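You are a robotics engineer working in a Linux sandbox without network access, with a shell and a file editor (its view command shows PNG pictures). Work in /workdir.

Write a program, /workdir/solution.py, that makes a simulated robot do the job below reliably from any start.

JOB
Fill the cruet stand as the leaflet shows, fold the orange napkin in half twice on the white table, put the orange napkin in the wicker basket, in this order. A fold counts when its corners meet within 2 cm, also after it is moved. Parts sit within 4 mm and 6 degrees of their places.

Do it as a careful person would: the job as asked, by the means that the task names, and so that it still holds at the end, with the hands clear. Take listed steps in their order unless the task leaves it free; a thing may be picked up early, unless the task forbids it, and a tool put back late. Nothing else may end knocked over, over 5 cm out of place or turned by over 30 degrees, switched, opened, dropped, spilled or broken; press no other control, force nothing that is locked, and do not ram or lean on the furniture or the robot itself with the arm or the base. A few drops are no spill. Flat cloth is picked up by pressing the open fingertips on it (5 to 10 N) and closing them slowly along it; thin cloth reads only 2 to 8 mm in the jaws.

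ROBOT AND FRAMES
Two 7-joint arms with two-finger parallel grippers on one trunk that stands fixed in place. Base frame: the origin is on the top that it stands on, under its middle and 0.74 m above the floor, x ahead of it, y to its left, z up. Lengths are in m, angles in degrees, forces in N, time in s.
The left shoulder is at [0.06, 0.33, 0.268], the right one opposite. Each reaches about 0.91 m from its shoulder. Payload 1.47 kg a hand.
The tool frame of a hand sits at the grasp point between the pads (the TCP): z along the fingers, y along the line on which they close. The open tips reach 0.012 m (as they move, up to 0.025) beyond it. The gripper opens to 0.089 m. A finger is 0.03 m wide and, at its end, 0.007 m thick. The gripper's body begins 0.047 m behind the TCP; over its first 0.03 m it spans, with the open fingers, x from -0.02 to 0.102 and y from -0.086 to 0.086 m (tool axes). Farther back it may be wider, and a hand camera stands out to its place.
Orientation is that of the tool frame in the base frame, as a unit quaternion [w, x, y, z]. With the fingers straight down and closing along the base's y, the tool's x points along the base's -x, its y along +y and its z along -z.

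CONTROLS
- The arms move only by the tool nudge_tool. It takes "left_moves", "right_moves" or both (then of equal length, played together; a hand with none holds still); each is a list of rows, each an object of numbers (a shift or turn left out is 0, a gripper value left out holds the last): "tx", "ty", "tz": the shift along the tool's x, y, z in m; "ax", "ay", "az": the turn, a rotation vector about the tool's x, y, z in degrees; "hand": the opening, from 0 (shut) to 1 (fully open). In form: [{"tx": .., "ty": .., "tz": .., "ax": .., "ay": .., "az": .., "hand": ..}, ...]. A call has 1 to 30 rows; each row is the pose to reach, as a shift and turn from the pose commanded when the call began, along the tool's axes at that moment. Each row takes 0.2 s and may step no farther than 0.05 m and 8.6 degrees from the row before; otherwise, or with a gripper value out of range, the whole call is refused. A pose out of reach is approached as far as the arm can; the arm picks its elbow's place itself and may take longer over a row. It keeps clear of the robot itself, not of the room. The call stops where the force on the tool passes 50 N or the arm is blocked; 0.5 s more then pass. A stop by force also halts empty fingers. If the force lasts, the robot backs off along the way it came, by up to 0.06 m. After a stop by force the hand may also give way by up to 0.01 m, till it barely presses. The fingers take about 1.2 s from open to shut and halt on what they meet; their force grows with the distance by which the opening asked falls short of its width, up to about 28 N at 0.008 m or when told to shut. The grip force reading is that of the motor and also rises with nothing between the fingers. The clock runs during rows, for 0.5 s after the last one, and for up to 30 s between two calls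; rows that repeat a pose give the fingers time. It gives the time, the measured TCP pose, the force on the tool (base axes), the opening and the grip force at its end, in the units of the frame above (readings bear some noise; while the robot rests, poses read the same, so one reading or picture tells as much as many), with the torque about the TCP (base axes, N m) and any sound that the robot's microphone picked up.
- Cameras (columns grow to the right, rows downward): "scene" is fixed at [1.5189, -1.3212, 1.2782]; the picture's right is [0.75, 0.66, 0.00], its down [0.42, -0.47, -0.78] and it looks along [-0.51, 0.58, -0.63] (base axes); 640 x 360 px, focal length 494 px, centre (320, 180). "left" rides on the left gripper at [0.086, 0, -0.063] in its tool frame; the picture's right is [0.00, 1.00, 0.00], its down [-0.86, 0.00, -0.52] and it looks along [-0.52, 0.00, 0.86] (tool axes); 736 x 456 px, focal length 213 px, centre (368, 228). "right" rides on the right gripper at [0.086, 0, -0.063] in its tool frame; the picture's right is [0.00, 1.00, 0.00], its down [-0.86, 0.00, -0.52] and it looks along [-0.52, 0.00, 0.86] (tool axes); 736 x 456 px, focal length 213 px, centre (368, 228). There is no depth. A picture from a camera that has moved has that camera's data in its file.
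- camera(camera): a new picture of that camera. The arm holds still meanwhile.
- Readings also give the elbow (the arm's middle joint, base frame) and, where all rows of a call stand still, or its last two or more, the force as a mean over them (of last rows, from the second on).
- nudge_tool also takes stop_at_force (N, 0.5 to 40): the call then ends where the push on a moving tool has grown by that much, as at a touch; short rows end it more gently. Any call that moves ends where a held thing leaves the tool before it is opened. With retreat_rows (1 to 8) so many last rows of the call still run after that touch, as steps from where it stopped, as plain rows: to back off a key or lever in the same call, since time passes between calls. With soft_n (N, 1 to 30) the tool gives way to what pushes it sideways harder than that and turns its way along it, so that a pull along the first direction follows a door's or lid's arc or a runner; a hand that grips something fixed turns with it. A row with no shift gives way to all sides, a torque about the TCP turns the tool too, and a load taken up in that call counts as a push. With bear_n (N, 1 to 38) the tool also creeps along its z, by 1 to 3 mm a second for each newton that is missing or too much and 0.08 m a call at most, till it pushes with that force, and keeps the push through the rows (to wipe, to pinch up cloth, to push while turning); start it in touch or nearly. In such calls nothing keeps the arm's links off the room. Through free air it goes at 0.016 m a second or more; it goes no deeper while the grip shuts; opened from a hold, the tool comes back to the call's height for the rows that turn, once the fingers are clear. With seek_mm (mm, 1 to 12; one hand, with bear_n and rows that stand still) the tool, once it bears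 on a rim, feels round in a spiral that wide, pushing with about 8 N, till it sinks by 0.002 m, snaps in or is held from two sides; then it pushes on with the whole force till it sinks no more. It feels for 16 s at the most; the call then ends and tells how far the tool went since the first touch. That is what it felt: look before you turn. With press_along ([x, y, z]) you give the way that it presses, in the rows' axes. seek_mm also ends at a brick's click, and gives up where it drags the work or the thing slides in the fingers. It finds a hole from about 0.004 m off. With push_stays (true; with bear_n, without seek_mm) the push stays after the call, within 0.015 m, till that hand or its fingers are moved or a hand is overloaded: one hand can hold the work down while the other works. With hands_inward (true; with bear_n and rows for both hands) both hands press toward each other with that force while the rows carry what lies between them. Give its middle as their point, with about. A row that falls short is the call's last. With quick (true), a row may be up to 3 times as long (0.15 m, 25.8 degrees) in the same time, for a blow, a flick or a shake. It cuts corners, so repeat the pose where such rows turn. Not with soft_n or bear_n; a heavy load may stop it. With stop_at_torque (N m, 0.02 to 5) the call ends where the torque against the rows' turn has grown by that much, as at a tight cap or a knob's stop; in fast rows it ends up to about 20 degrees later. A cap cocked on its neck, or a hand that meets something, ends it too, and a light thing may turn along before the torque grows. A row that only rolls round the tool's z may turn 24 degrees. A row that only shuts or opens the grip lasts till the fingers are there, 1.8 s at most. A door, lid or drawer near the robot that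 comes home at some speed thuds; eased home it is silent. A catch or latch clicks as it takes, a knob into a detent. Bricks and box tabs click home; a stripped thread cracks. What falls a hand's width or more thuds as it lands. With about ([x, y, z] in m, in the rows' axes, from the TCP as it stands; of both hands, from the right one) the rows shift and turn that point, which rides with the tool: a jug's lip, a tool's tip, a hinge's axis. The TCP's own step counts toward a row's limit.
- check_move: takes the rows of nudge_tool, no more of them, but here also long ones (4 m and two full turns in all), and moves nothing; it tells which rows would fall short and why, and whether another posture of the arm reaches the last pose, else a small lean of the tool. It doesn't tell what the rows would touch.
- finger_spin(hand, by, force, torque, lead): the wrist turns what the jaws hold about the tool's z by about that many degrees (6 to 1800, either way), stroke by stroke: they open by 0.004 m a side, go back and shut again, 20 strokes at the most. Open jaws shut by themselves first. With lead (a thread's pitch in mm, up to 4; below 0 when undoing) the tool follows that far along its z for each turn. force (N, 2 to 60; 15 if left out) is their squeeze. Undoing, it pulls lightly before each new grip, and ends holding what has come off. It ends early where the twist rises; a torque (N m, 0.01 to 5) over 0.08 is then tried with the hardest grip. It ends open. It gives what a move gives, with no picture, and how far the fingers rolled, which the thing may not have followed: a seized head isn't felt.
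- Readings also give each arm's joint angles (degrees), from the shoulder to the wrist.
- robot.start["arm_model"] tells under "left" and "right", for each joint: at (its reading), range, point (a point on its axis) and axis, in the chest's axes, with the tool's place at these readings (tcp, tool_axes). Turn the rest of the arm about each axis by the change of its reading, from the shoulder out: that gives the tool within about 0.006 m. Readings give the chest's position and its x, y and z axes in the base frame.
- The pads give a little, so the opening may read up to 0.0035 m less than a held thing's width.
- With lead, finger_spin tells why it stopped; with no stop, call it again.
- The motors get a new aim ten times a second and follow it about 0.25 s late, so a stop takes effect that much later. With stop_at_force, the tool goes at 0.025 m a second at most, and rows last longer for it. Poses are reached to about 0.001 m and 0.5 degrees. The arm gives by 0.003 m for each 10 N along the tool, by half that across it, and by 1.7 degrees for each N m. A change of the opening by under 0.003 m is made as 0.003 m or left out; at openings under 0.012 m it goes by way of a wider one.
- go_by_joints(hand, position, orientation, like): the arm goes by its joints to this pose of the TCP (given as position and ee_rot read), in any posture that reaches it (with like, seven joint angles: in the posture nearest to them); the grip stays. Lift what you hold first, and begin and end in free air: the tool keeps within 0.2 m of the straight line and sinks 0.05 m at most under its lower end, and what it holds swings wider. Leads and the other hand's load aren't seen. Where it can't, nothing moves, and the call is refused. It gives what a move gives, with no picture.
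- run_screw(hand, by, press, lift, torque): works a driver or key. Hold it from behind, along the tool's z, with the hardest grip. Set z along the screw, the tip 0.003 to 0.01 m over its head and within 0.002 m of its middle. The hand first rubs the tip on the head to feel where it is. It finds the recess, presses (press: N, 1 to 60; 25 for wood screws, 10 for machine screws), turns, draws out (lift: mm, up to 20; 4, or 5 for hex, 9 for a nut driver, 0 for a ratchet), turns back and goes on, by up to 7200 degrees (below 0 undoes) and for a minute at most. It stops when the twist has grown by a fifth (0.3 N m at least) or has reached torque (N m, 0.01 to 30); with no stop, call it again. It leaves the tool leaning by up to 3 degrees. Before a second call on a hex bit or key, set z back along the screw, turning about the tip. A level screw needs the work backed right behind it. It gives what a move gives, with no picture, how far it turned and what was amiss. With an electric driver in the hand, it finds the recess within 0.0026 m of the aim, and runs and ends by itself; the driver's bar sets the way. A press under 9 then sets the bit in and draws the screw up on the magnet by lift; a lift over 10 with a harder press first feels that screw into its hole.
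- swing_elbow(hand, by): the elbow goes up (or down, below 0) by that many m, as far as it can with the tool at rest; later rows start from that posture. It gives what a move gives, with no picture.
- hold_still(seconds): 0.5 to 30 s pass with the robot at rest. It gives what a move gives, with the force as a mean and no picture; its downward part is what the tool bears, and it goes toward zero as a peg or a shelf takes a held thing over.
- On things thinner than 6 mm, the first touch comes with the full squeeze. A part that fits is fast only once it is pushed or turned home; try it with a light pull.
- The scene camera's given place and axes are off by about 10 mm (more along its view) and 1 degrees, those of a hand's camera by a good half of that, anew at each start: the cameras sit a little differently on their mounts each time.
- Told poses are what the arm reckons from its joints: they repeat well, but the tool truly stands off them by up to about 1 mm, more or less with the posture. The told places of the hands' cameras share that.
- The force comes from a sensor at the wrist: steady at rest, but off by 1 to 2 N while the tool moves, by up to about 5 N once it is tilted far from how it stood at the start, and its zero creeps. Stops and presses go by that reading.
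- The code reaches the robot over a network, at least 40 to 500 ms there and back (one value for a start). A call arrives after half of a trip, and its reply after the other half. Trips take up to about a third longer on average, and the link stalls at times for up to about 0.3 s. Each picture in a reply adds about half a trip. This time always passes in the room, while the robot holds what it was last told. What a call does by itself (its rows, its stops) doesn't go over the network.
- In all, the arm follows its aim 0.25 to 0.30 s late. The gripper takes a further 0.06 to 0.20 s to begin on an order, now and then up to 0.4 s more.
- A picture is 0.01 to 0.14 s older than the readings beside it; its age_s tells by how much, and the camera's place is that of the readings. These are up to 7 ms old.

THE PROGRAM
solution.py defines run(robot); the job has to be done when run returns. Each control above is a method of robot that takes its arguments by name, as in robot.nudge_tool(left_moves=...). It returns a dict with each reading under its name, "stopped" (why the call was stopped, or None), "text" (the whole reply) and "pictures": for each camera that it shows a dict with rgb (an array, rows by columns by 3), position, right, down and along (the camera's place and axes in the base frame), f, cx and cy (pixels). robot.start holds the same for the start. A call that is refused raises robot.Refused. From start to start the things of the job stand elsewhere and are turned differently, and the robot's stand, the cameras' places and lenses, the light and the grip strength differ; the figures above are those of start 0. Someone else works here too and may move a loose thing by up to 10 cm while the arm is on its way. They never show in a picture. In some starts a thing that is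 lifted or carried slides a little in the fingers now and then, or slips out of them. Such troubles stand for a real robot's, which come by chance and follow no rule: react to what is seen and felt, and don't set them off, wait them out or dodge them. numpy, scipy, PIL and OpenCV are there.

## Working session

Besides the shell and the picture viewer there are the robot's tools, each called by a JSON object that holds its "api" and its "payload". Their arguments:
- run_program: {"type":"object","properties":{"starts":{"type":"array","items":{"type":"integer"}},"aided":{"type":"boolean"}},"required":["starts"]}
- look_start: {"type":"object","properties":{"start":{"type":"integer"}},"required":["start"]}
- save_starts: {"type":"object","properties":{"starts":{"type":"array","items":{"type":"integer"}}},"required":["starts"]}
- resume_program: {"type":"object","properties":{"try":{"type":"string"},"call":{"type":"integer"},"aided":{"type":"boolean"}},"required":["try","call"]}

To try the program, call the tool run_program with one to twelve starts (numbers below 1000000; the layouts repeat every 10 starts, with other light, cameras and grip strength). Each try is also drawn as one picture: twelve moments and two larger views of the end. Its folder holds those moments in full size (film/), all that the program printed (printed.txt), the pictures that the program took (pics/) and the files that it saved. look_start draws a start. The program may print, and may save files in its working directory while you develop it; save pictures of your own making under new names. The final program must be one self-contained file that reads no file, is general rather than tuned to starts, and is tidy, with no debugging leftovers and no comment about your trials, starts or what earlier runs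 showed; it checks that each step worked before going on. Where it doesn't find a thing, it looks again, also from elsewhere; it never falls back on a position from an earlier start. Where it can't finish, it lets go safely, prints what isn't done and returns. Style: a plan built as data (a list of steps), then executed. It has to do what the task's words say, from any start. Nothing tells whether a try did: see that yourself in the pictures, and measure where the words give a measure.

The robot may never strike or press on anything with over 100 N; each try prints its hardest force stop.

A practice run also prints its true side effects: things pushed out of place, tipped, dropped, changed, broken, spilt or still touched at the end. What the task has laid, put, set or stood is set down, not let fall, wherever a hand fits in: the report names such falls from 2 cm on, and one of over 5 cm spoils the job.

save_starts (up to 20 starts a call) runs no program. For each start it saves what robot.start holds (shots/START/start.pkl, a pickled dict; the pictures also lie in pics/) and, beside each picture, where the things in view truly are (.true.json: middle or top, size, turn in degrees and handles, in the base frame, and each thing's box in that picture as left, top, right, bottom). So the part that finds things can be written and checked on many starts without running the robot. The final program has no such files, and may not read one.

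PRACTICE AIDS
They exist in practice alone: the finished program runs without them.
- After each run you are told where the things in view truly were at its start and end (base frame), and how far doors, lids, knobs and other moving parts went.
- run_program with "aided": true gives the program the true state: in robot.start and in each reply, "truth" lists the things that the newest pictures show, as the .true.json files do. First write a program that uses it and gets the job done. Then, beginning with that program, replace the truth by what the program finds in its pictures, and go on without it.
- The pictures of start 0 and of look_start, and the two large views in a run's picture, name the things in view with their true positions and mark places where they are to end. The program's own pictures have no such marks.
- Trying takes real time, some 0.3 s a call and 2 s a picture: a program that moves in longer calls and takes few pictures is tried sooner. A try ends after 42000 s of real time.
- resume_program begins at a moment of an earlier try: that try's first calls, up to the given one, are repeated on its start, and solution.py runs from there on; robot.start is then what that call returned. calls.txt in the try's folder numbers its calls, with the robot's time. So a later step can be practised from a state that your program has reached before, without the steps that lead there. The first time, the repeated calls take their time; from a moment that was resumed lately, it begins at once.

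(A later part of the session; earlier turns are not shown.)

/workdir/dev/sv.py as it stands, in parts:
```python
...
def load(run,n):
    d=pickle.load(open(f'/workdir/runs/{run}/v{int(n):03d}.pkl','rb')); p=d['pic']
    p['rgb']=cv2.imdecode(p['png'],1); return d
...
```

{"api": "run_program", "payload": {"starts": [0,4,5,8,1,2,3,9], "aided": true}}

```text
start 0: the program ran to its end; ended at 551 s after 310 calls; force stops 0; side effects: none; picture: runs/056_start0/film.png
truly, at the start (base frame, m): cruet stand middle [0.485, -0.145, 0.082], turned 90.0 degrees; table oil bottle middle [0.676, -0.338, 0.068], turned 81.0 degrees; green sauce bottle middle [0.765, -0.353, 0.068], turned 81.0 degrees; table vinegar bottle middle [0.587, -0.323, 0.068], turned 81.0 degrees; table salt shaker middle [0.629, -0.406, 0.037], turned 81.0 degrees; table pepper shaker middle [0.767, -0.429, 0.037], turned 81.0 degrees; table paprika shaker middle [0.56, -0.394, 0.037], turned 81.0 degrees; toothpick holder middle [0.698, -0.418, 0.037], turned 81.0 degrees; orange napkin middle [0.663, 0.375, 0.0], its own corners [[0.838, 0.196, 0.001], [0.839, 0.54, 0.001], [0.497, 0.547, 0.001], [0.496, 0.203, 0.001]], 100% lying open; white table top [0.39, -0.025, 0.0], turned 90.0 degrees; wicker basket inside top [0.7, 0.006, 0.004], turned 94.0 degrees; cruet leaflet middle [0.229, -0.368, 0.133], turned 86.0 degrees
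truly, at the end (base frame, m): cruet stand middle [0.485, -0.145, 0.082], turned 90.0 degrees; table oil bottle middle [0.461, -0.216, 0.078], turned -107.0 degrees; green sauce bottle middle [0.461, -0.145, 0.078], turned 82.0 degrees; table vinegar bottle middle [0.461, -0.072, 0.078], turned 80.0 degrees; table salt shaker middle [0.527, -0.229, 0.047], turned 62.0 degrees; table pepper shaker middle [0.528, -0.174, 0.047], turned 88.0 degrees; table paprika shaker middle [0.527, -0.117, 0.047], turned 88.0 degrees; toothpick holder middle [0.528, -0.061, 0.047], turned 63.0 degrees; orange napkin middle [0.663, 0.375, 0.0], its own corners [[0.838, 0.196, 0.001], [0.839, 0.54, 0.001], [0.497, 0.547, 0.001], [0.496, 0.203, 0.001]], 100% lying open; white table top [0.39, -0.025, 0.0], turned 90.0 degrees; wicker basket inside top [0.7, 0.006, 0.004], turned 94.0 degrees; wicker basket middle [0.7, 0.006, 0.019], turned 94.0 degrees; brown cruet tray middle [0.671, -0.37, 0.006], turned 80.0 degrees; burger press plunger middle [0.49, 0.72, 0.302], slid to -0.0 (shut 0.0, open 0.085); cruet leaflet middle [0.231, -0.372, 0.133], turned 86.0 degrees
truly, parts that move: burger press plunger slides from 0 (shut) to 85 (open) mm: -0 at the start, -0 to -0 on the way, -0 at the end; take-away box inner wall turns from 90 (shut) to 0 (open) degrees: 0 at the start, 0 to 0 on the way, 0 at the end
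The stand is filled, and the napkin lies folded in the basket.
oil b lies 90 89 (-1,-2) (0, 10, 0, -0.013, 0.012) up: 0 (-3,-2) | green rim x2  peppe rim x1  tooth lies 17 58 (-122,128,-7) (180, 40, 0, 0.0, 0.012) up: 17 it lies elsewhere | tooth rim x5 False tooth setdown again  [ 0.4845 -0.1464 -0.3507]

start 4: the program ran to its end; ended at 409 s after 229 calls; force stops 0; side effects: none; picture: runs/056_start4/film.png
truly, at the start (base frame, m): cruet stand middle [0.485, 0.005, 0.082], turned 90.0 degrees; table oil bottle middle [0.636, -0.18, 0.068], turned 98.0 degrees; green sauce bottle middle [0.725, -0.168, 0.068], turned 98.0 degrees; table vinegar bottle middle [0.547, -0.192, 0.068], turned 98.0 degrees; table salt shaker middle [0.611, -0.259, 0.037], turned 98.0 degrees; table pepper shaker middle [0.75, -0.241, 0.037], turned 98.0 degrees; table paprika shaker middle [0.542, -0.269, 0.037], turned 98.0 degrees; toothpick holder middle [0.68, -0.25, 0.037], turned 98.0 degrees; orange napkin middle [0.647, 0.527, 0.0], its own corners [[0.813, 0.339, 0.001], [0.831, 0.683, 0.001], [0.49, 0.707, 0.001], [0.472, 0.363, 0.001]], 100% lying open; white table top [0.39, 0.125, 0.0], turned 90.0 degrees; wicker basket inside top [0.699, 0.159, 0.004], turned 95.0 degrees; cruet leaflet middle [0.252, -0.215, 0.133], turned 87.0 degrees
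truly, at the end (base frame, m): cruet stand middle [0.485, 0.005, 0.082], turned 90.0 degrees; table oil bottle middle [0.461, -0.067, 0.078], turned 83.0 degrees; green sauce bottle middle [0.46, 0.005, 0.078], turned 70.0 degrees; table vinegar bottle middle [0.461, 0.077, 0.078], turned 82.0 degrees; table salt shaker middle [0.526, -0.079, 0.047], turned 90.0 degrees; table pepper shaker middle [0.526, -0.023, 0.047], turned -66.0 degrees; table paprika shaker middle [0.526, 0.032, 0.047], turned 41.0 degrees; toothpick holder middle [0.528, 0.089, 0.047], turned 90.0 degrees; orange napkin middle [0.647, 0.527, 0.0], its own corners [[0.813, 0.339, 0.001], [0.831, 0.683, 0.001], [0.49, 0.707, 0.001], [0.472, 0.363, 0.001]], 100% lying open; white table top [0.39, 0.125, 0.0], turned 90.0 degrees; wicker basket inside top [0.699, 0.159, 0.004], turned 95.0 degrees; wicker basket middle [0.699, 0.159, 0.019], turned 95.0 degrees; brown cruet tray middle [0.64, -0.213, 0.006], turned 98.0 degrees; cruet leaflet middle [0.252, -0.215, 0.133], turned 87.0 degrees; burger press plunger middle [0.49, 0.87, 0.302], slid to -0.0 (shut 0.0, open 0.085)
truly, parts that move: burger press plunger slides from 0 (shut) to 85 (open) mm: -0 at the start, -0 to -0 on the way, -0 at the end
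The stand is filled, and the napkin lies folded in the basket.
peppe lies 90 86 (0,1) (180, 0, 0, 0.0, 0.012) up: 0 (-7,-7) |

start 5: the program ran to its end; ended at 461 s after 231 calls; force stops 0; side effects: none; picture: runs/056_start5/film.png
truly, at the start (base frame, m): cruet stand middle [0.485, -0.095, 0.082], turned 90.0 degrees; table oil bottle middle [0.651, -0.292, 0.068], turned 80.0 degrees; green sauce bottle middle [0.739, -0.307, 0.068], turned 80.0 degrees; table vinegar bottle middle [0.562, -0.276, 0.068], turned 80.0 degrees; table salt shaker middle [0.603, -0.36, 0.037], turned 80.0 degrees; table pepper shaker middle [0.741, -0.384, 0.037], turned 80.0 degrees; table paprika shaker middle [0.534, -0.348, 0.037], turned 80.0 degrees; toothpick holder middle [0.672, -0.372, 0.037], turned 80.0 degrees; orange napkin middle [0.665, 0.389, 0.0], its own corners [[0.834, 0.204, 0.001], [0.846, 0.547, 0.001], [0.505, 0.567, 0.001], [0.492, 0.223, 0.001]], 100% lying open; white table top [0.39, 0.025, 0.0], turned 90.0 degrees; wicker basket inside top [0.706, -0.007, 0.004], turned 98.0 degrees; cruet leaflet middle [0.249, -0.325, 0.133], turned 100.0 degrees
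truly, at the end (base frame, m): cruet stand middle [0.485, -0.095, 0.082], turned 90.0 degrees; table oil bottle middle [0.461, -0.168, 0.078], turned 78.0 degrees; green sauce bottle middle [0.461, -0.095, 0.078], turned 79.0 degrees; table vinegar bottle middle [0.461, -0.023, 0.078], turned 103.0 degrees; table salt shaker middle [0.527, -0.179, 0.047], turned 72.0 degrees; table pepper shaker middle [0.526, -0.123, 0.047], turned 54.0 degrees; table paprika shaker middle [0.526, -0.067, 0.047], turned 82.0 degrees; toothpick holder middle [0.528, -0.01, 0.047], turned 84.0 degrees; orange napkin middle [0.665, 0.389, 0.0], its own corners [[0.834, 0.204, 0.001], [0.846, 0.547, 0.001], [0.505, 0.567, 0.001], [0.492, 0.223, 0.001]], 100% lying open; white table top [0.39, 0.025, 0.0], turned 90.0 degrees; wicker basket inside top [0.727, 0.0, 0.004], turned 104.0 degrees; wicker basket middle [0.727, 0.0, 0.019], turned 104.0 degrees; brown cruet tray middle [0.645, -0.325, 0.006], turned 80.0 degrees; cruet leaflet middle [0.249, -0.325, 0.133], turned 100.0 degrees; burger press plunger middle [0.49, 0.77, 0.302], slid to -0.0 (shut 0.0, open 0.085)
truly, parts that move: burger press plunger slides from 0 (shut) to 85 (open) mm: -0 at the start, -0 to -0 on the way, -0 at the end
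The stand is filled, and the napkin lies folded in the basket.
vineg lies 90 90 (1,-3) (0, 0, 0, 0.059, 0.012) up: 0 (-3,-2) |

start 8: the program ran to its end; ended at 616 s after 274 calls; force stops 0; side effects: none; picture: runs/056_start8/film.png
truly, at the start (base frame, m): cruet stand middle [0.472, -0.242, 0.082], turned 89.0 degrees; table oil bottle middle [0.676, -0.435, 0.068], turned 96.0 degrees; green sauce bottle middle [0.765, -0.425, 0.068], turned 96.0 degrees; table vinegar bottle middle [0.586, -0.445, 0.068], turned 96.0 degrees; table salt shaker middle [0.649, -0.514, 0.037], turned 96.0 degrees; table pepper shaker middle [0.788, -0.498, 0.037], turned 96.0 degrees; table paprika shaker middle [0.58, -0.521, 0.037], turned 96.0 degrees; toothpick holder middle [0.719, -0.506, 0.037], turned 96.0 degrees; orange napkin middle [0.638, 0.286, 0.0], its own corners [[0.808, 0.102, 0.001], [0.818, 0.445, 0.001], [0.477, 0.463, 0.001], [0.466, 0.119, 0.001]], 100% lying open; white table top [0.39, -0.125, 0.0], turned 90.0 degrees; wicker basket inside top [0.697, -0.11, 0.004], turned 100.0 degrees; cruet leaflet middle [0.269, -0.472, 0.133], turned 95.0 degrees; wicker basket middle [0.697, -0.11, 0.019], turned 100.0 degrees
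truly, at the end (base frame, m): cruet stand middle [0.472, -0.242, 0.082], turned 89.0 degrees; table oil bottle middle [0.446, -0.313, 0.078], turned 104.0 degrees; green sauce bottle middle [0.448, -0.241, 0.078], turned 101.0 degrees; table vinegar bottle middle [0.45, -0.17, 0.078], turned 112.0 degrees; table salt shaker middle [0.511, -0.327, 0.047], turned 19.0 degrees; table pepper shaker middle [0.513, -0.271, 0.047], turned 156.0 degrees; table paprika shaker middle [0.515, -0.215, 0.047], turned 115.0 degrees; toothpick holder middle [0.516, -0.159, 0.047], turned 115.0 degrees; orange napkin middle [0.638, 0.286, 0.0], its own corners [[0.808, 0.102, 0.001], [0.818, 0.445, 0.001], [0.477, 0.463, 0.001], [0.466, 0.119, 0.001]], 100% lying open; white table top [0.39, -0.125, 0.0], turned 90.0 degrees; wicker basket inside top [0.697, -0.11, 0.004], turned 100.0 degrees; wicker basket middle [0.697, -0.11, 0.019], turned 100.0 degrees; burger press plunger middle [0.49, 0.62, 0.302], slid to -0.0 (shut 0.0, open 0.085); brown cruet tray middle [0.679, -0.468, 0.006], turned 96.0 degrees; cruet leaflet middle [0.272, -0.474, 0.133], turned 94.0 degrees
truly, parts that move: burger press plunger slides from 0 (shut) to 85 (open) mm: -0 at the start, -0 to -0 on the way, -0 at the end
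The stand is filled, and the napkin lies folded in the basket.
salt  lies 90 88 (0,1) (0, 0, 0, 0.0, 0.012) up: 0 (-6,-6) | peppe setdown peppe lies 90 102 (0,3,6) (180, -10, 0, 0.0, 0.012) up: 0 (-6,-5) | tooth rim x1

start 1: the program ran to its end; ended at 601 s after 278 calls; force stops 0; side effects: none; picture: runs/056_start1/film.png
truly, at the start (base frame, m): cruet stand middle [0.485, -0.045, 0.082], turned 90.0 degrees; table oil bottle middle [0.684, -0.261, 0.068], turned 88.0 degrees; green sauce bottle middle [0.774, -0.265, 0.068], turned 88.0 degrees; table vinegar bottle middle [0.594, -0.257, 0.068], turned 88.0 degrees; table salt shaker middle [0.646, -0.334, 0.037], turned 88.0 degrees; table pepper shaker middle [0.785, -0.34, 0.037], turned 88.0 degrees; table paprika shaker middle [0.576, -0.331, 0.037], turned 88.0 degrees; toothpick holder middle [0.716, -0.337, 0.037], turned 88.0 degrees; orange napkin middle [0.612, 0.437, 0.0], its own corners [[0.8, 0.272, 0.001], [0.774, 0.615, 0.001], [0.433, 0.595, 0.001], [0.459, 0.252, 0.001]], 100% lying open; white table top [0.39, 0.075, 0.0], turned 90.0 degrees; wicker basket inside top [0.693, 0.087, 0.004], turned 91.0 degrees; cruet leaflet middle [0.27, -0.297, 0.133], turned 90.0 degrees
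truly, at the end (base frame, m): cruet stand middle [0.485, -0.045, 0.082], turned 90.0 degrees; table oil bottle middle [0.461, -0.117, 0.078], turned 81.0 degrees; green sauce bottle middle [0.461, -0.045, 0.078], turned -132.0 degrees; table vinegar bottle middle [0.461, 0.026, 0.078], turned 80.0 degrees; table salt shaker middle [0.527, -0.13, 0.047], turned 88.0 degrees; table pepper shaker middle [0.526, -0.073, 0.047], turned -9.0 degrees; table paprika shaker middle [0.527, -0.017, 0.047], turned 41.0 degrees; toothpick holder middle [0.527, 0.038, 0.047], turned 88.0 degrees; orange napkin middle [0.612, 0.437, 0.0], its own corners [[0.8, 0.272, 0.001], [0.774, 0.615, 0.001], [0.433, 0.595, 0.001], [0.459, 0.252, 0.001]], 100% lying open; white table top [0.39, 0.075, 0.0], turned 90.0 degrees; wicker basket inside top [0.693, 0.087, 0.004], turned 91.0 degrees; wicker basket middle [0.693, 0.087, 0.019], turned 91.0 degrees; brown cruet tray middle [0.682, -0.294, 0.006], turned 88.0 degrees; cruet leaflet middle [0.27, -0.297, 0.133], turned 90.0 degrees; burger press plunger middle [0.49, 0.82, 0.302], slid to -0.0 (shut 0.0, open 0.085)
truly, parts that move: burger press plunger slides from 0 (shut) to 85 (open) mm: -0 at the start, -0 to -0 on the way, -0 at the end
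The stand is filled, and the napkin lies folded in the basket.
green lies 54 55 (2,-2) (180, 30, 0, 0.0, 0.012) up: 0 (-1,-2) | peppe setdown peppe lies 90 90 (2,0) (180, 0, 0, 0.0, 0.012) up: 0 (-6,-7) | peppe pick: stopped in row 5 (right hand): the held thing left the tool; the commanded pose is now the measured one

start 2: the program ran to its end; ended at 478 s after 232 calls; force stops 0; side effects: none; picture: runs/056_start2/film.png
truly, at the start (base frame, m): cruet stand middle [0.485, -0.249, 0.082], turned 91.0 degrees; table oil bottle middle [0.639, -0.441, 0.068], turned 93.0 degrees; green sauce bottle middle [0.729, -0.436, 0.068], turned 93.0 degrees; table vinegar bottle middle [0.549, -0.446, 0.068], turned 93.0 degrees; table salt shaker middle [0.608, -0.518, 0.037], turned 93.0 degrees; table pepper shaker middle [0.748, -0.51, 0.037], turned 93.0 degrees; table paprika shaker middle [0.538, -0.521, 0.037], turned 93.0 degrees; toothpick holder middle [0.678, -0.514, 0.037], turned 93.0 degrees; orange napkin middle [0.619, 0.246, 0.0], its own corners [[0.805, 0.078, 0.001], [0.784, 0.421, 0.001], [0.442, 0.407, 0.001], [0.463, 0.064, 0.001]], 100% lying open; white table top [0.39, -0.125, 0.0], turned 90.0 degrees; wicker basket inside top [0.699, -0.117, 0.004], turned 88.0 degrees; cruet leaflet middle [0.239, -0.46, 0.133], turned 93.0 degrees; wicker basket middle [0.699, -0.117, 0.019], turned 88.0 degrees
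truly, at the end (base frame, m): cruet stand middle [0.485, -0.249, 0.082], turned 91.0 degrees; table oil bottle middle [0.463, -0.322, 0.078], turned 104.0 degrees; green sauce bottle middle [0.461, -0.249, 0.078], turned 103.0 degrees; table vinegar bottle middle [0.461, -0.177, 0.078], turned -167.0 degrees; table salt shaker middle [0.528, -0.333, 0.047], turned 118.0 degrees; table pepper shaker middle [0.527, -0.277, 0.047], turned 78.0 degrees; table paprika shaker middle [0.527, -0.221, 0.047], turned 115.0 degrees; toothpick holder middle [0.527, -0.165, 0.047], turned 111.0 degrees; orange napkin middle [0.619, 0.246, 0.0], its own corners [[0.805, 0.078, 0.001], [0.784, 0.421, 0.001], [0.442, 0.407, 0.001], [0.463, 0.064, 0.001]], 100% lying open; white table top [0.39, -0.125, 0.0], turned 90.0 degrees; wicker basket inside top [0.699, -0.117, 0.004], turned 88.0 degrees; wicker basket middle [0.699, -0.117, 0.019], turned 88.0 degrees; burger press plunger middle [0.49, 0.62, 0.302], slid to -0.0 (shut 0.0, open 0.085); brown cruet tray middle [0.641, -0.474, 0.006], turned 93.0 degrees; cruet leaflet middle [0.247, -0.46, 0.133], turned 91.0 degrees
truly, parts that move: burger press plunger slides from 0 (shut) to 85 (open) mm: -0 at the start, -0 to -0 on the way, -0 at the end
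The stand is filled, and the napkin lies folded in the basket.
vineg lies 90 89 (1,-2) (0, 0, 0, 0.0, 0.012) up: 0 (-2,-1) |

start 3: the program ran to its end; ended at 333 s after 181 calls; force stops 0; side effects: none; picture: runs/056_start3/film.png
truly, at the start (base frame, m): cruet stand middle [0.466, 0.052, 0.082], turned 91.0 degrees; table oil bottle middle [0.665, -0.168, 0.068], turned 87.0 degrees; green sauce bottle middle [0.755, -0.174, 0.068], turned 87.0 degrees; table vinegar bottle middle [0.575, -0.163, 0.068], turned 87.0 degrees; table salt shaker middle [0.626, -0.241, 0.037], turned 87.0 degrees; table pepper shaker middle [0.766, -0.249, 0.037], turned 87.0 degrees; table paprika shaker middle [0.556, -0.237, 0.037], turned 87.0 degrees; toothpick holder middle [0.696, -0.245, 0.037], turned 87.0 degrees; orange napkin middle [0.645, 0.561, 0.0], its own corners [[0.838, 0.402, 0.001], [0.802, 0.743, 0.001], [0.461, 0.714, 0.001], [0.497, 0.372, 0.001]], 100% lying open; white table top [0.39, 0.175, 0.0], turned 90.0 degrees; wicker basket inside top [0.71, 0.126, 0.004], turned 93.0 degrees
truly, at the end (base frame, m): cruet stand middle [0.466, 0.052, 0.082], turned 91.0 degrees; table oil bottle middle [0.442, -0.02, 0.078], turned 71.0 degrees; green sauce bottle middle [0.442, 0.052, 0.078], turned 74.0 degrees; table vinegar bottle middle [0.442, 0.125, 0.078], turned 68.0 degrees; table salt shaker middle [0.51, -0.031, 0.047], turned 93.0 degrees; table pepper shaker middle [0.509, 0.024, 0.047], turned 82.0 degrees; table paprika shaker middle [0.508, 0.08, 0.047], turned 77.0 degrees; toothpick holder middle [0.696, -0.155, 0.02], turned 68.0 degrees; orange napkin middle [0.645, 0.561, 0.0], its own corners [[0.838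, 0.402, 0.001], [0.802, 0.743, 0.001], [0.461, 0.714, 0.001], [0.497, 0.372, 0.001]], 100% lying open; white table top [0.39, 0.175, 0.0], turned 90.0 degrees; wicker basket inside top [0.71, 0.126, 0.004], turned 93.0 degrees; brown cruet tray middle [0.663, -0.201, 0.006], turned 87.0 degrees; wicker basket middle [0.71, 0.126, 0.019], turned 93.0 degrees; cruet leaflet middle [0.262, -0.162, 0.133], turned 98.0 degrees; burger press plunger middle [0.49, 0.92, 0.302], slid to -0.0 (shut 0.0, open 0.085)
truly, parts that move: burger press plunger slides from 0 (shut) to 85 (open) mm: -0 at the start, -0 to -0 on the way, -0 at the end
Could not put the toothpick holder in its ring: stopped in row 6 (right hand): the arm was blocked; the commanded pose is now the measured one
Not done: put the toothpick holder in its ring; fold the napkin in half; fold the napkin in half again; put the napkin in the basket

start 9: the program ran to its end; ended at 620 s after 322 calls; force stops 0; side effects: none; picture: runs/056_start9/film.png
truly, at the start (base frame, m): cruet stand middle [0.464, -0.236, 0.082], turned 92.0 degrees; table oil bottle middle [0.669, -0.44, 0.068], turned 94.0 degrees; green sauce bottle middle [0.759, -0.433, 0.068], turned 94.0 degrees; table vinegar bottle middle [0.579, -0.446, 0.068], turned 94.0 degrees; table salt shaker middle [0.639, -0.517, 0.037], turned 94.0 degrees; table pepper shaker middle [0.779, -0.507, 0.037], turned 94.0 degrees; table paprika shaker middle [0.57, -0.522, 0.037], turned 94.0 degrees; toothpick holder middle [0.709, -0.512, 0.037], turned 94.0 degrees; orange napkin middle [0.611, 0.243, 0.0], its own corners [[0.772, 0.051, 0.001], [0.798, 0.394, 0.001], [0.458, 0.427, 0.001], [0.432, 0.084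, 0.001]], 100% lying open; white table top [0.39, -0.125, 0.0], turned 90.0 degrees; wicker basket inside top [0.706, -0.089, 0.004], turned 88.0 degrees; cruet leaflet middle [0.261, -0.465, 0.133], turned 93.0 degrees
truly, at the end (base frame, m): cruet stand middle [0.464, -0.235, 0.082], turned 92.0 degrees; table oil bottle middle [0.442, -0.308, 0.078], turned -130.0 degrees; green sauce bottle middle [0.441, -0.237, 0.078], turned 104.0 degrees; table vinegar bottle middle [0.438, -0.163, 0.078], turned 105.0 degrees; table salt shaker middle [0.508, -0.319, 0.047], turned 67.0 degrees; table pepper shaker middle [0.507, -0.262, 0.047], turned 127.0 degrees; table paprika shaker middle [0.506, -0.206, 0.047], turned 117.0 degrees; toothpick holder middle [0.504, -0.149, 0.047], turned 155.0 degrees; orange napkin middle [0.611, 0.243, 0.0], its own corners [[0.772, 0.051, 0.001], [0.798, 0.394, 0.001], [0.458, 0.427, 0.001], [0.432, 0.084, 0.001]], 100% lying open; white table top [0.39, -0.125, 0.0], turned 90.0 degrees; wicker basket inside top [0.708, -0.084, 0.004], turned 88.0 degrees; wicker basket middle [0.708, -0.084, 0.019], turned 88.0 degrees; burger press plunger middle [0.49, 0.62, 0.302], slid to -0.0 (shut 0.0, open 0.085); cruet leaflet middle [0.261, -0.465, 0.133], turned 93.0 degrees; brown cruet tray middle [0.671, -0.473, 0.006], turned 94.0 degrees
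truly, parts that move: burger press plunger slides from 0 (shut) to 85 (open) mm: -0 at the start, -0 to -0 on the way, -0 at the end
The stand is filled, and the napkin lies folded in the basket.
oil b lies 90 89 (0,0) (0, 0, 0, -0.013, 0.012) up: 0 (-2,-2) | peppe setdown tooth pick: stopped in row 5 (right hand): the held thing left the tool; the commanded pose is now the measured one tooth lies 90 89 (0,0) (180, 0, 0, 0.0, 0.012) up: 90 the fingers did not get round it | tooth lies 90 90 (0,0) (180, 0, 0, 0.013, 0.012) up: 90 the fingers did not get round it | tooth lies 90 90 (-1,0) (180, 0, 0, -0.013, 0.012) up: 0 (-7,-7) | tooth rim x3
```

```bash
cd /workdir; tail -12 runs/056_start3/log.txt | cut -c1-330; ls runs/056_start3 | grep -v pkl; python - <<'E'
import pickle,glob,numpy as np
for d in sorted(glob.glob('runs/056_start*'))+sorted(glob.glob('runs/053_start*')):
    last=None;out=[]
    for f in sorted(glob.glob(d+'/v*.pkl')):
        p=pickle.load(open(f,'rb'))
        t=[t for t in p['truth'] or [] if 'leaflet' in t['name']]
        if t:
            c=np.array(t[0]['centre'])
            if last is not None and np.linalg.norm(c-last)>0.0015: out.append((lf[-8:-4],f[-8:-4],(1000*(c-last)).round().tolist(),p['tag'][:60]))
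            last=c;lf=f
    print(d[5:],out)
E
```

```text
171 pic v045 right put_in_stand:toothpick/_pick
172 319.6 put_in_stand:toothpick/_pick  {'stop_at_force': 5} R7 [0.6953, -0.2452, 0.0566] F[-0.1, -0.1, -0.1] M[0.01, -0.01, 0.01] o0.0577 g0.0 J[5.8, 44.0, 2.6, 82.1, -2.6, 53.6, 1.2]  
173 pic v046 right put_in_stand:toothpick/_pick
174 320.7 put_in_stand:toothpick/_pick   R1 [0.6954, -0.2451, 0.0554] F[0.1, -0.1, -0.4] M[0.02, 0.02, 0.0] o0.0577 g0.0 J[5.6, 44.5, 2.7, 81.5, -2.3, 54.2, 1.4]  
175 322.4 put_in_stand:toothpick/_pick   R1 [0.6956, -0.2451, 0.0555] F[0.1, -0.1, 0.0] M[0.02, 0.02, 0.0] o0.0316 g28.1 J[5.6, 44.4, 2.7, 81.5, -2.3, 54.2, 1.4]  
176 324.0 put_in_stand:toothpick/_pick   R5 [0.6953, -0.2459, 0.1023] F[-0.2, 0.0, -1.1] M[0.01, -0.02, 0.0] o0.0316 g28.0 J[5.5, 40.7, 2.8, 79.8, -2.1, 59.7, 1.2]  
## pick toothpick holder (0,1) 0.004 lean [0. 0.]
177 325.5 put_in_stand:toothpick/_drop   R4 [0.6642, -0.151, 0.1017] F[0.1, -0.4, -0.7] M[0.06, 0.01, 0.0] o0.0316 g27.6 J[13.5, 38.5, 4.0, 83.7, -3.0, 58.0, 10.8]  
178 327.6 put_in_stand:toothpick/_drop   R6 [0.6754, -0.1646, 0.0761] F[0.0, -0.2, -0.6] M[0.02, 0.05, 0.01] o0.0316 g28.0 J[-3.7, 70.6, 17.4, 38.2, 18.9, 94.8, -4.5] stopped in row 6 (right hand): the arm was blocked; the commanded pose is now the measured one 
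179 329.6 let_go  {'stop_at_force': 3} R5 [0.6753, -0.1642, 0.0525] F[0.0, -0.4, 0.6] M[0.04, 0.1, 0.04] o0.0316 g28.3 J[-3.5, 72.5, 17.2, 38.5, 18.6, 92.9, -5.6] stopped in row 4 (right hand): the force on the tool changed by as much as was asked; the commanded pose now lies on the row's line, as far along as the tool got 
180 330.8 let_go   R1 [0.6753, -0.1642, 0.0524] F[0.2, -0.2, -0.3] M[0.04, 0.08, 0.04] o0.0515 g0.2 J[-3.5, 72.5, 17.2, 38.5, 18.6, 92.9, -5.6]  
181 333.1 let_go/rise   R7 [0.674, -0.1645, 0.2022] F[0.2, -0.1, -0.2] M[0.02, 0.06, 0.03] o0.0515 g0.0 J[-6.7, 54.6, 19.2, 47.8, 21.7, 95.1, -2.1]  
calls.txt
film
film.png
log.txt
pics
printed.txt
solution.py
056_start0 [('v048', 'v051', [1.0, -3.0, 0.0], 'put_in_stand:toothpick/_drop')]
056_start1 []
056_start2 [('v026', 'v027', [5.0, -1.0, 0.0], 'put_in_stand:vinegar/_find_again/_stand_up/_take_fallen'), ('v027', 'v028', [3.0, 1.0, 0.0], 'put_in_stand:vinegar/_find_again/_')]
056_start3 []
056_start4 []
056_start5 []
056_start8 [('v045', 'v046', [2.0, -1.0, 0.0], 'put_in_stand:pepper/_find_again/_views')]
056_start9 []
053_start13 []
053_start24 []
053_start29 []
053_start30 []
053_start38 []
053_start39 []
053_start41 []
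053_start42 []
053_start43 []
053_start45 []
053_start46 []
053_start47 []
```

```bash
cd /workdir && awk '/pic v025/{f=1} /pic v029/{f=0} f' runs/056_start2/log.txt | sed 's/put_in_stand:vinegar\/_find_again\///; s/ M\[[^]]*\]//' | cut -c1-210; python - <<'E'
import pickle,numpy as np
for n in ('v024','v025','v026','v027','v028','v029','v030'):
    p=pickle.load(open(f'runs/056_start2/{n}.pkl','rb')); t=[t for t in p['truth'] or [] if 'leaflet' in t['name']]
    e=np.array(p['st']['right_elbow'])-[.06,-.33,.268]
    print(n,t and (t[0]['centre'],t[0]['yaw']),p['st']['right_elbow'],round(np.degrees(np.arctan2(e[2],e[0])),1))
E
```

```text
84 pic v025 scene _stand_up/_roomiest_style/search
## vineg lies 90 89 (1,-2) (0, 0, 0, 0.0, 0.012)
85 185.3 _stand_up/_take_fallen/glide   R8 [0.601, -0.3556, 0.1978] F[0.3, 0.2, -0.1] o0.0612 g0.0 J[-12.4, 14.7, 10.3, 103.9, -1.7, 60.9, -60.8]  
86 188.9 _stand_up/_take_fallen  {'stop_at_force': 8} R2 [0.6008, -0.3571, 0.1282] F[0.0, -0.1, 0.3] o0.0612 g0.0 J[-14.9, 19.9, 12.8, 109.1, -4.1, 51.0, -59.8]  
87 pic v026 right _stand_up/_take_fallen
88 194.5 _stand_up/_take_fallen  {'stop_at_force': 4} R10 [0.6014, -0.355, 0.0384] F[0.1, 0.2, 0.4] o0.0612 g0.0 J[-13.1, 29.4, 11.0, 111.3, -7.9, 40.1, -57.3]  
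89 196.6 _stand_up/_take_fallen   R1 [0.6012, -0.355, 0.0385] F[0.0, -0.1, 0.5] o0.0439 g27.3 J[-13.1, 29.3, 11.0, 111.3, -7.9, 40.1, -57.3]  
90 199.2 _stand_up/_put_on_spare   R9 [0.601, -0.3549, 0.1238] F[0.0, 0.4, -2.2] o0.0439 g27.2 J[-14.1, 20.7, 12.5, 108.5, -5.2, 51.4, -59.1]  
91 203.2 _stand_up/_put_on_spare   R16 [0.5874, -0.4964, 0.1242] F[0.2, 0.5, -1.9] o0.0439 g27.7 J[-11.7, 22.4, -6.4, 105.4, 2.7, 52.6, 18.3]  
92 207.2 _stand_up/_put_on_spare   R16 [0.5751, -0.6402, 0.1229] F[-0.1, 0.5, -1.8] o0.0439 g26.9 J[-11.3, 33.3, -24.7, 92.0, 16.2, 58.1, 94.1]  
93 211.8 _stand_up/_put_on_spare  {'stop_at_force': 3} R10 [0.575, -0.6405, 0.0388] F[0.2, -0.1, -2.0] o0.0439 g27.0 J[-12.4, 40.9, -22.5, 94.5, 19.4, 48.4, 92.1] stopped in row 10 (right hand): the force on th
94 213.2 _stand_up/_put_on_spare   R1 [0.575, -0.6398, 0.0391] F[0.1, 0.1, -0.1] o0.0595 g0.2 J[-12.4, 40.8, -22.5, 94.7, 19.4, 48.3, 92.1]  
95 215.6 _stand_up/_take_fallen/rise   R8 [0.5747, -0.6397, 0.2049] F[0.0, 0.1, 0.1] o0.0595 g0.1 J[-10.4, 28.8, -26.8, 85.1, 13.4, 69.1, 95.9]  
96 218.8 _stand_up/_take_fallen/glide   R12 [0.5719, -0.6438, 0.1983] F[0.9, 0.0, 0.0] o0.0595 g0.1 J[-34.8, 24.8, -7.2, 92.6, 33.9, 65.0, -11.6]  
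97 221.9 _stand_up/_take_fallen/glide   R12 [0.5674, -0.6475, 0.1913] F[1.7, 0.5, 0.4] o0.0595 g0.0 J[-56.7, 30.8, 8.5, 94.0, 54.3, 72.4, -119.8]  
98 225.6 _stand_up/_take_fallen  {'stop_at_force': 8} R2 [0.5671, -0.6468, 0.1215] F[1.4, 0.4, 0.8] o0.0595 g0.0 J[-56.1, 36.8, 8.6, 95.6, 55.5, 67.1, -126.0]  
99 pic v027 right _stand_up/_take_fallen
100 230.4 _stand_up/_take_fallen  {'stop_at_force': 4} R9 [0.568, -0.6479, 0.0318] F[2.5, 0.4, 0.5] o0.0595 g0.0 J[-55.9, 47.9, 9.1, 92.2, 56.3, 62.8, -133.0]  
101 232.6 _stand_up/_take_fallen   R1 [0.5676, -0.6475, 0.0318] F[2.1, 0.5, 0.9] o0.0444 g27.2 J[-55.8, 48.0, 9.0, 92.0, 56.0, 63.0, -132.9]  
102 234.2 _stand_up/_put_on_spare   R4 [0.5671, -0.6479, 0.0671] F[2.2, 0.2, -1.4] o0.0444 g27.1 J[-56.3, 43.8, 9.1, 93.2, 55.5, 65.2, -130.4]  
103 237.3 _stand_up/_put_on_spare   R12 [0.5697, -0.6458, 0.0719] F[1.5, 0.6, -1.5] o0.0444 g27.0 J[-43.0, 39.3, -3.6, 95.0, 55.6, 62.9, -36.1]  
104 240.5 _stand_up/_put_on_spare   R12 [0.5691, -0.6459, 0.0793] F[1.2, 0.0, -1.4] o0.0444 g27.5 J[-29.1, 36.6, -16.7, 96.6, 54.0, 60.4, 59.0]  
105 242.8 _stand_up/_put_on_spare  {'stop_at_force': 3} R5 [0.57, -0.6455, 0.0552] F[1.2, 0.5, -1.2] o0.0444 g27.4 J[-29.5, 39.0, -15.8, 96.7, 55.7, 58.3, 57.3] stopped in row 5 (right hand): the force on the t
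106 244.1 _stand_up/_put_on_spare   R1 [0.5701, -0.6456, 0.0552] F[1.4, 0.5, 0.3] o0.0607 g0.1 J[-29.5, 39.0, -15.8, 96.7, 55.8, 58.3, 57.1]  
107 pic v028 scene _
## up: 0 (-2,-1) |
108 246.5 put_in_stand:vinegar/_pick/rise   R6 [0.5698, -0.6457, 0.2004] F[1.6, 0.3, -0.1] o0.0607 g0.0 J[-28.0, 26.4, -19.4, 92.8, 47.0, 70.0, 69.8]  
109 250.4 put_in_stand:vinegar/_pick/glide   R16 [0.5758, -0.6396, 0.2049] F[0.1, -0.4, 0.1] o0.0468 g0.0 J[-21.0, 27.5, -13.1, 84.5, 6.8, 69.1, -4.3]  
110 252.3 put_in_stand:vinegar/_pick  {'stop_at_force': 8} R1 [0.5751, -0.6397, 0.1774] F[0.3, -0.2, 0.1] o0.0468 g0.0 J[-20.6, 28.1, -13.1, 88.2, 6.6, 64.2, -4.1]  
v024 ([0.239, -0.46, 0.133], 93.0) [0.143, -0.3422, 0.554] 73.8
v025 ([0.239, -0.46, 0.133], 93.0) [0.143, -0.3422, 0.554] 73.8
v026 ([0.239, -0.46, 0.133], 93.0) [0.206, -0.3569, 0.526] 60.5
v027 ([0.244, -0.461, 0.133], 91.0) [0.1879, -0.5058, 0.472] 57.9
v028 ([0.247, -0.46, 0.133], 91.0) [0.2482, -0.453, 0.4641] 46.2
v029 ([0.247, -0.46, 0.133], 91.0) [0.2268, -0.4058, 0.502] 54.5
v030 ([0.247, -0.46, 0.133], 91.0) [0.243, -0.4111, 0.488] 50.2
```

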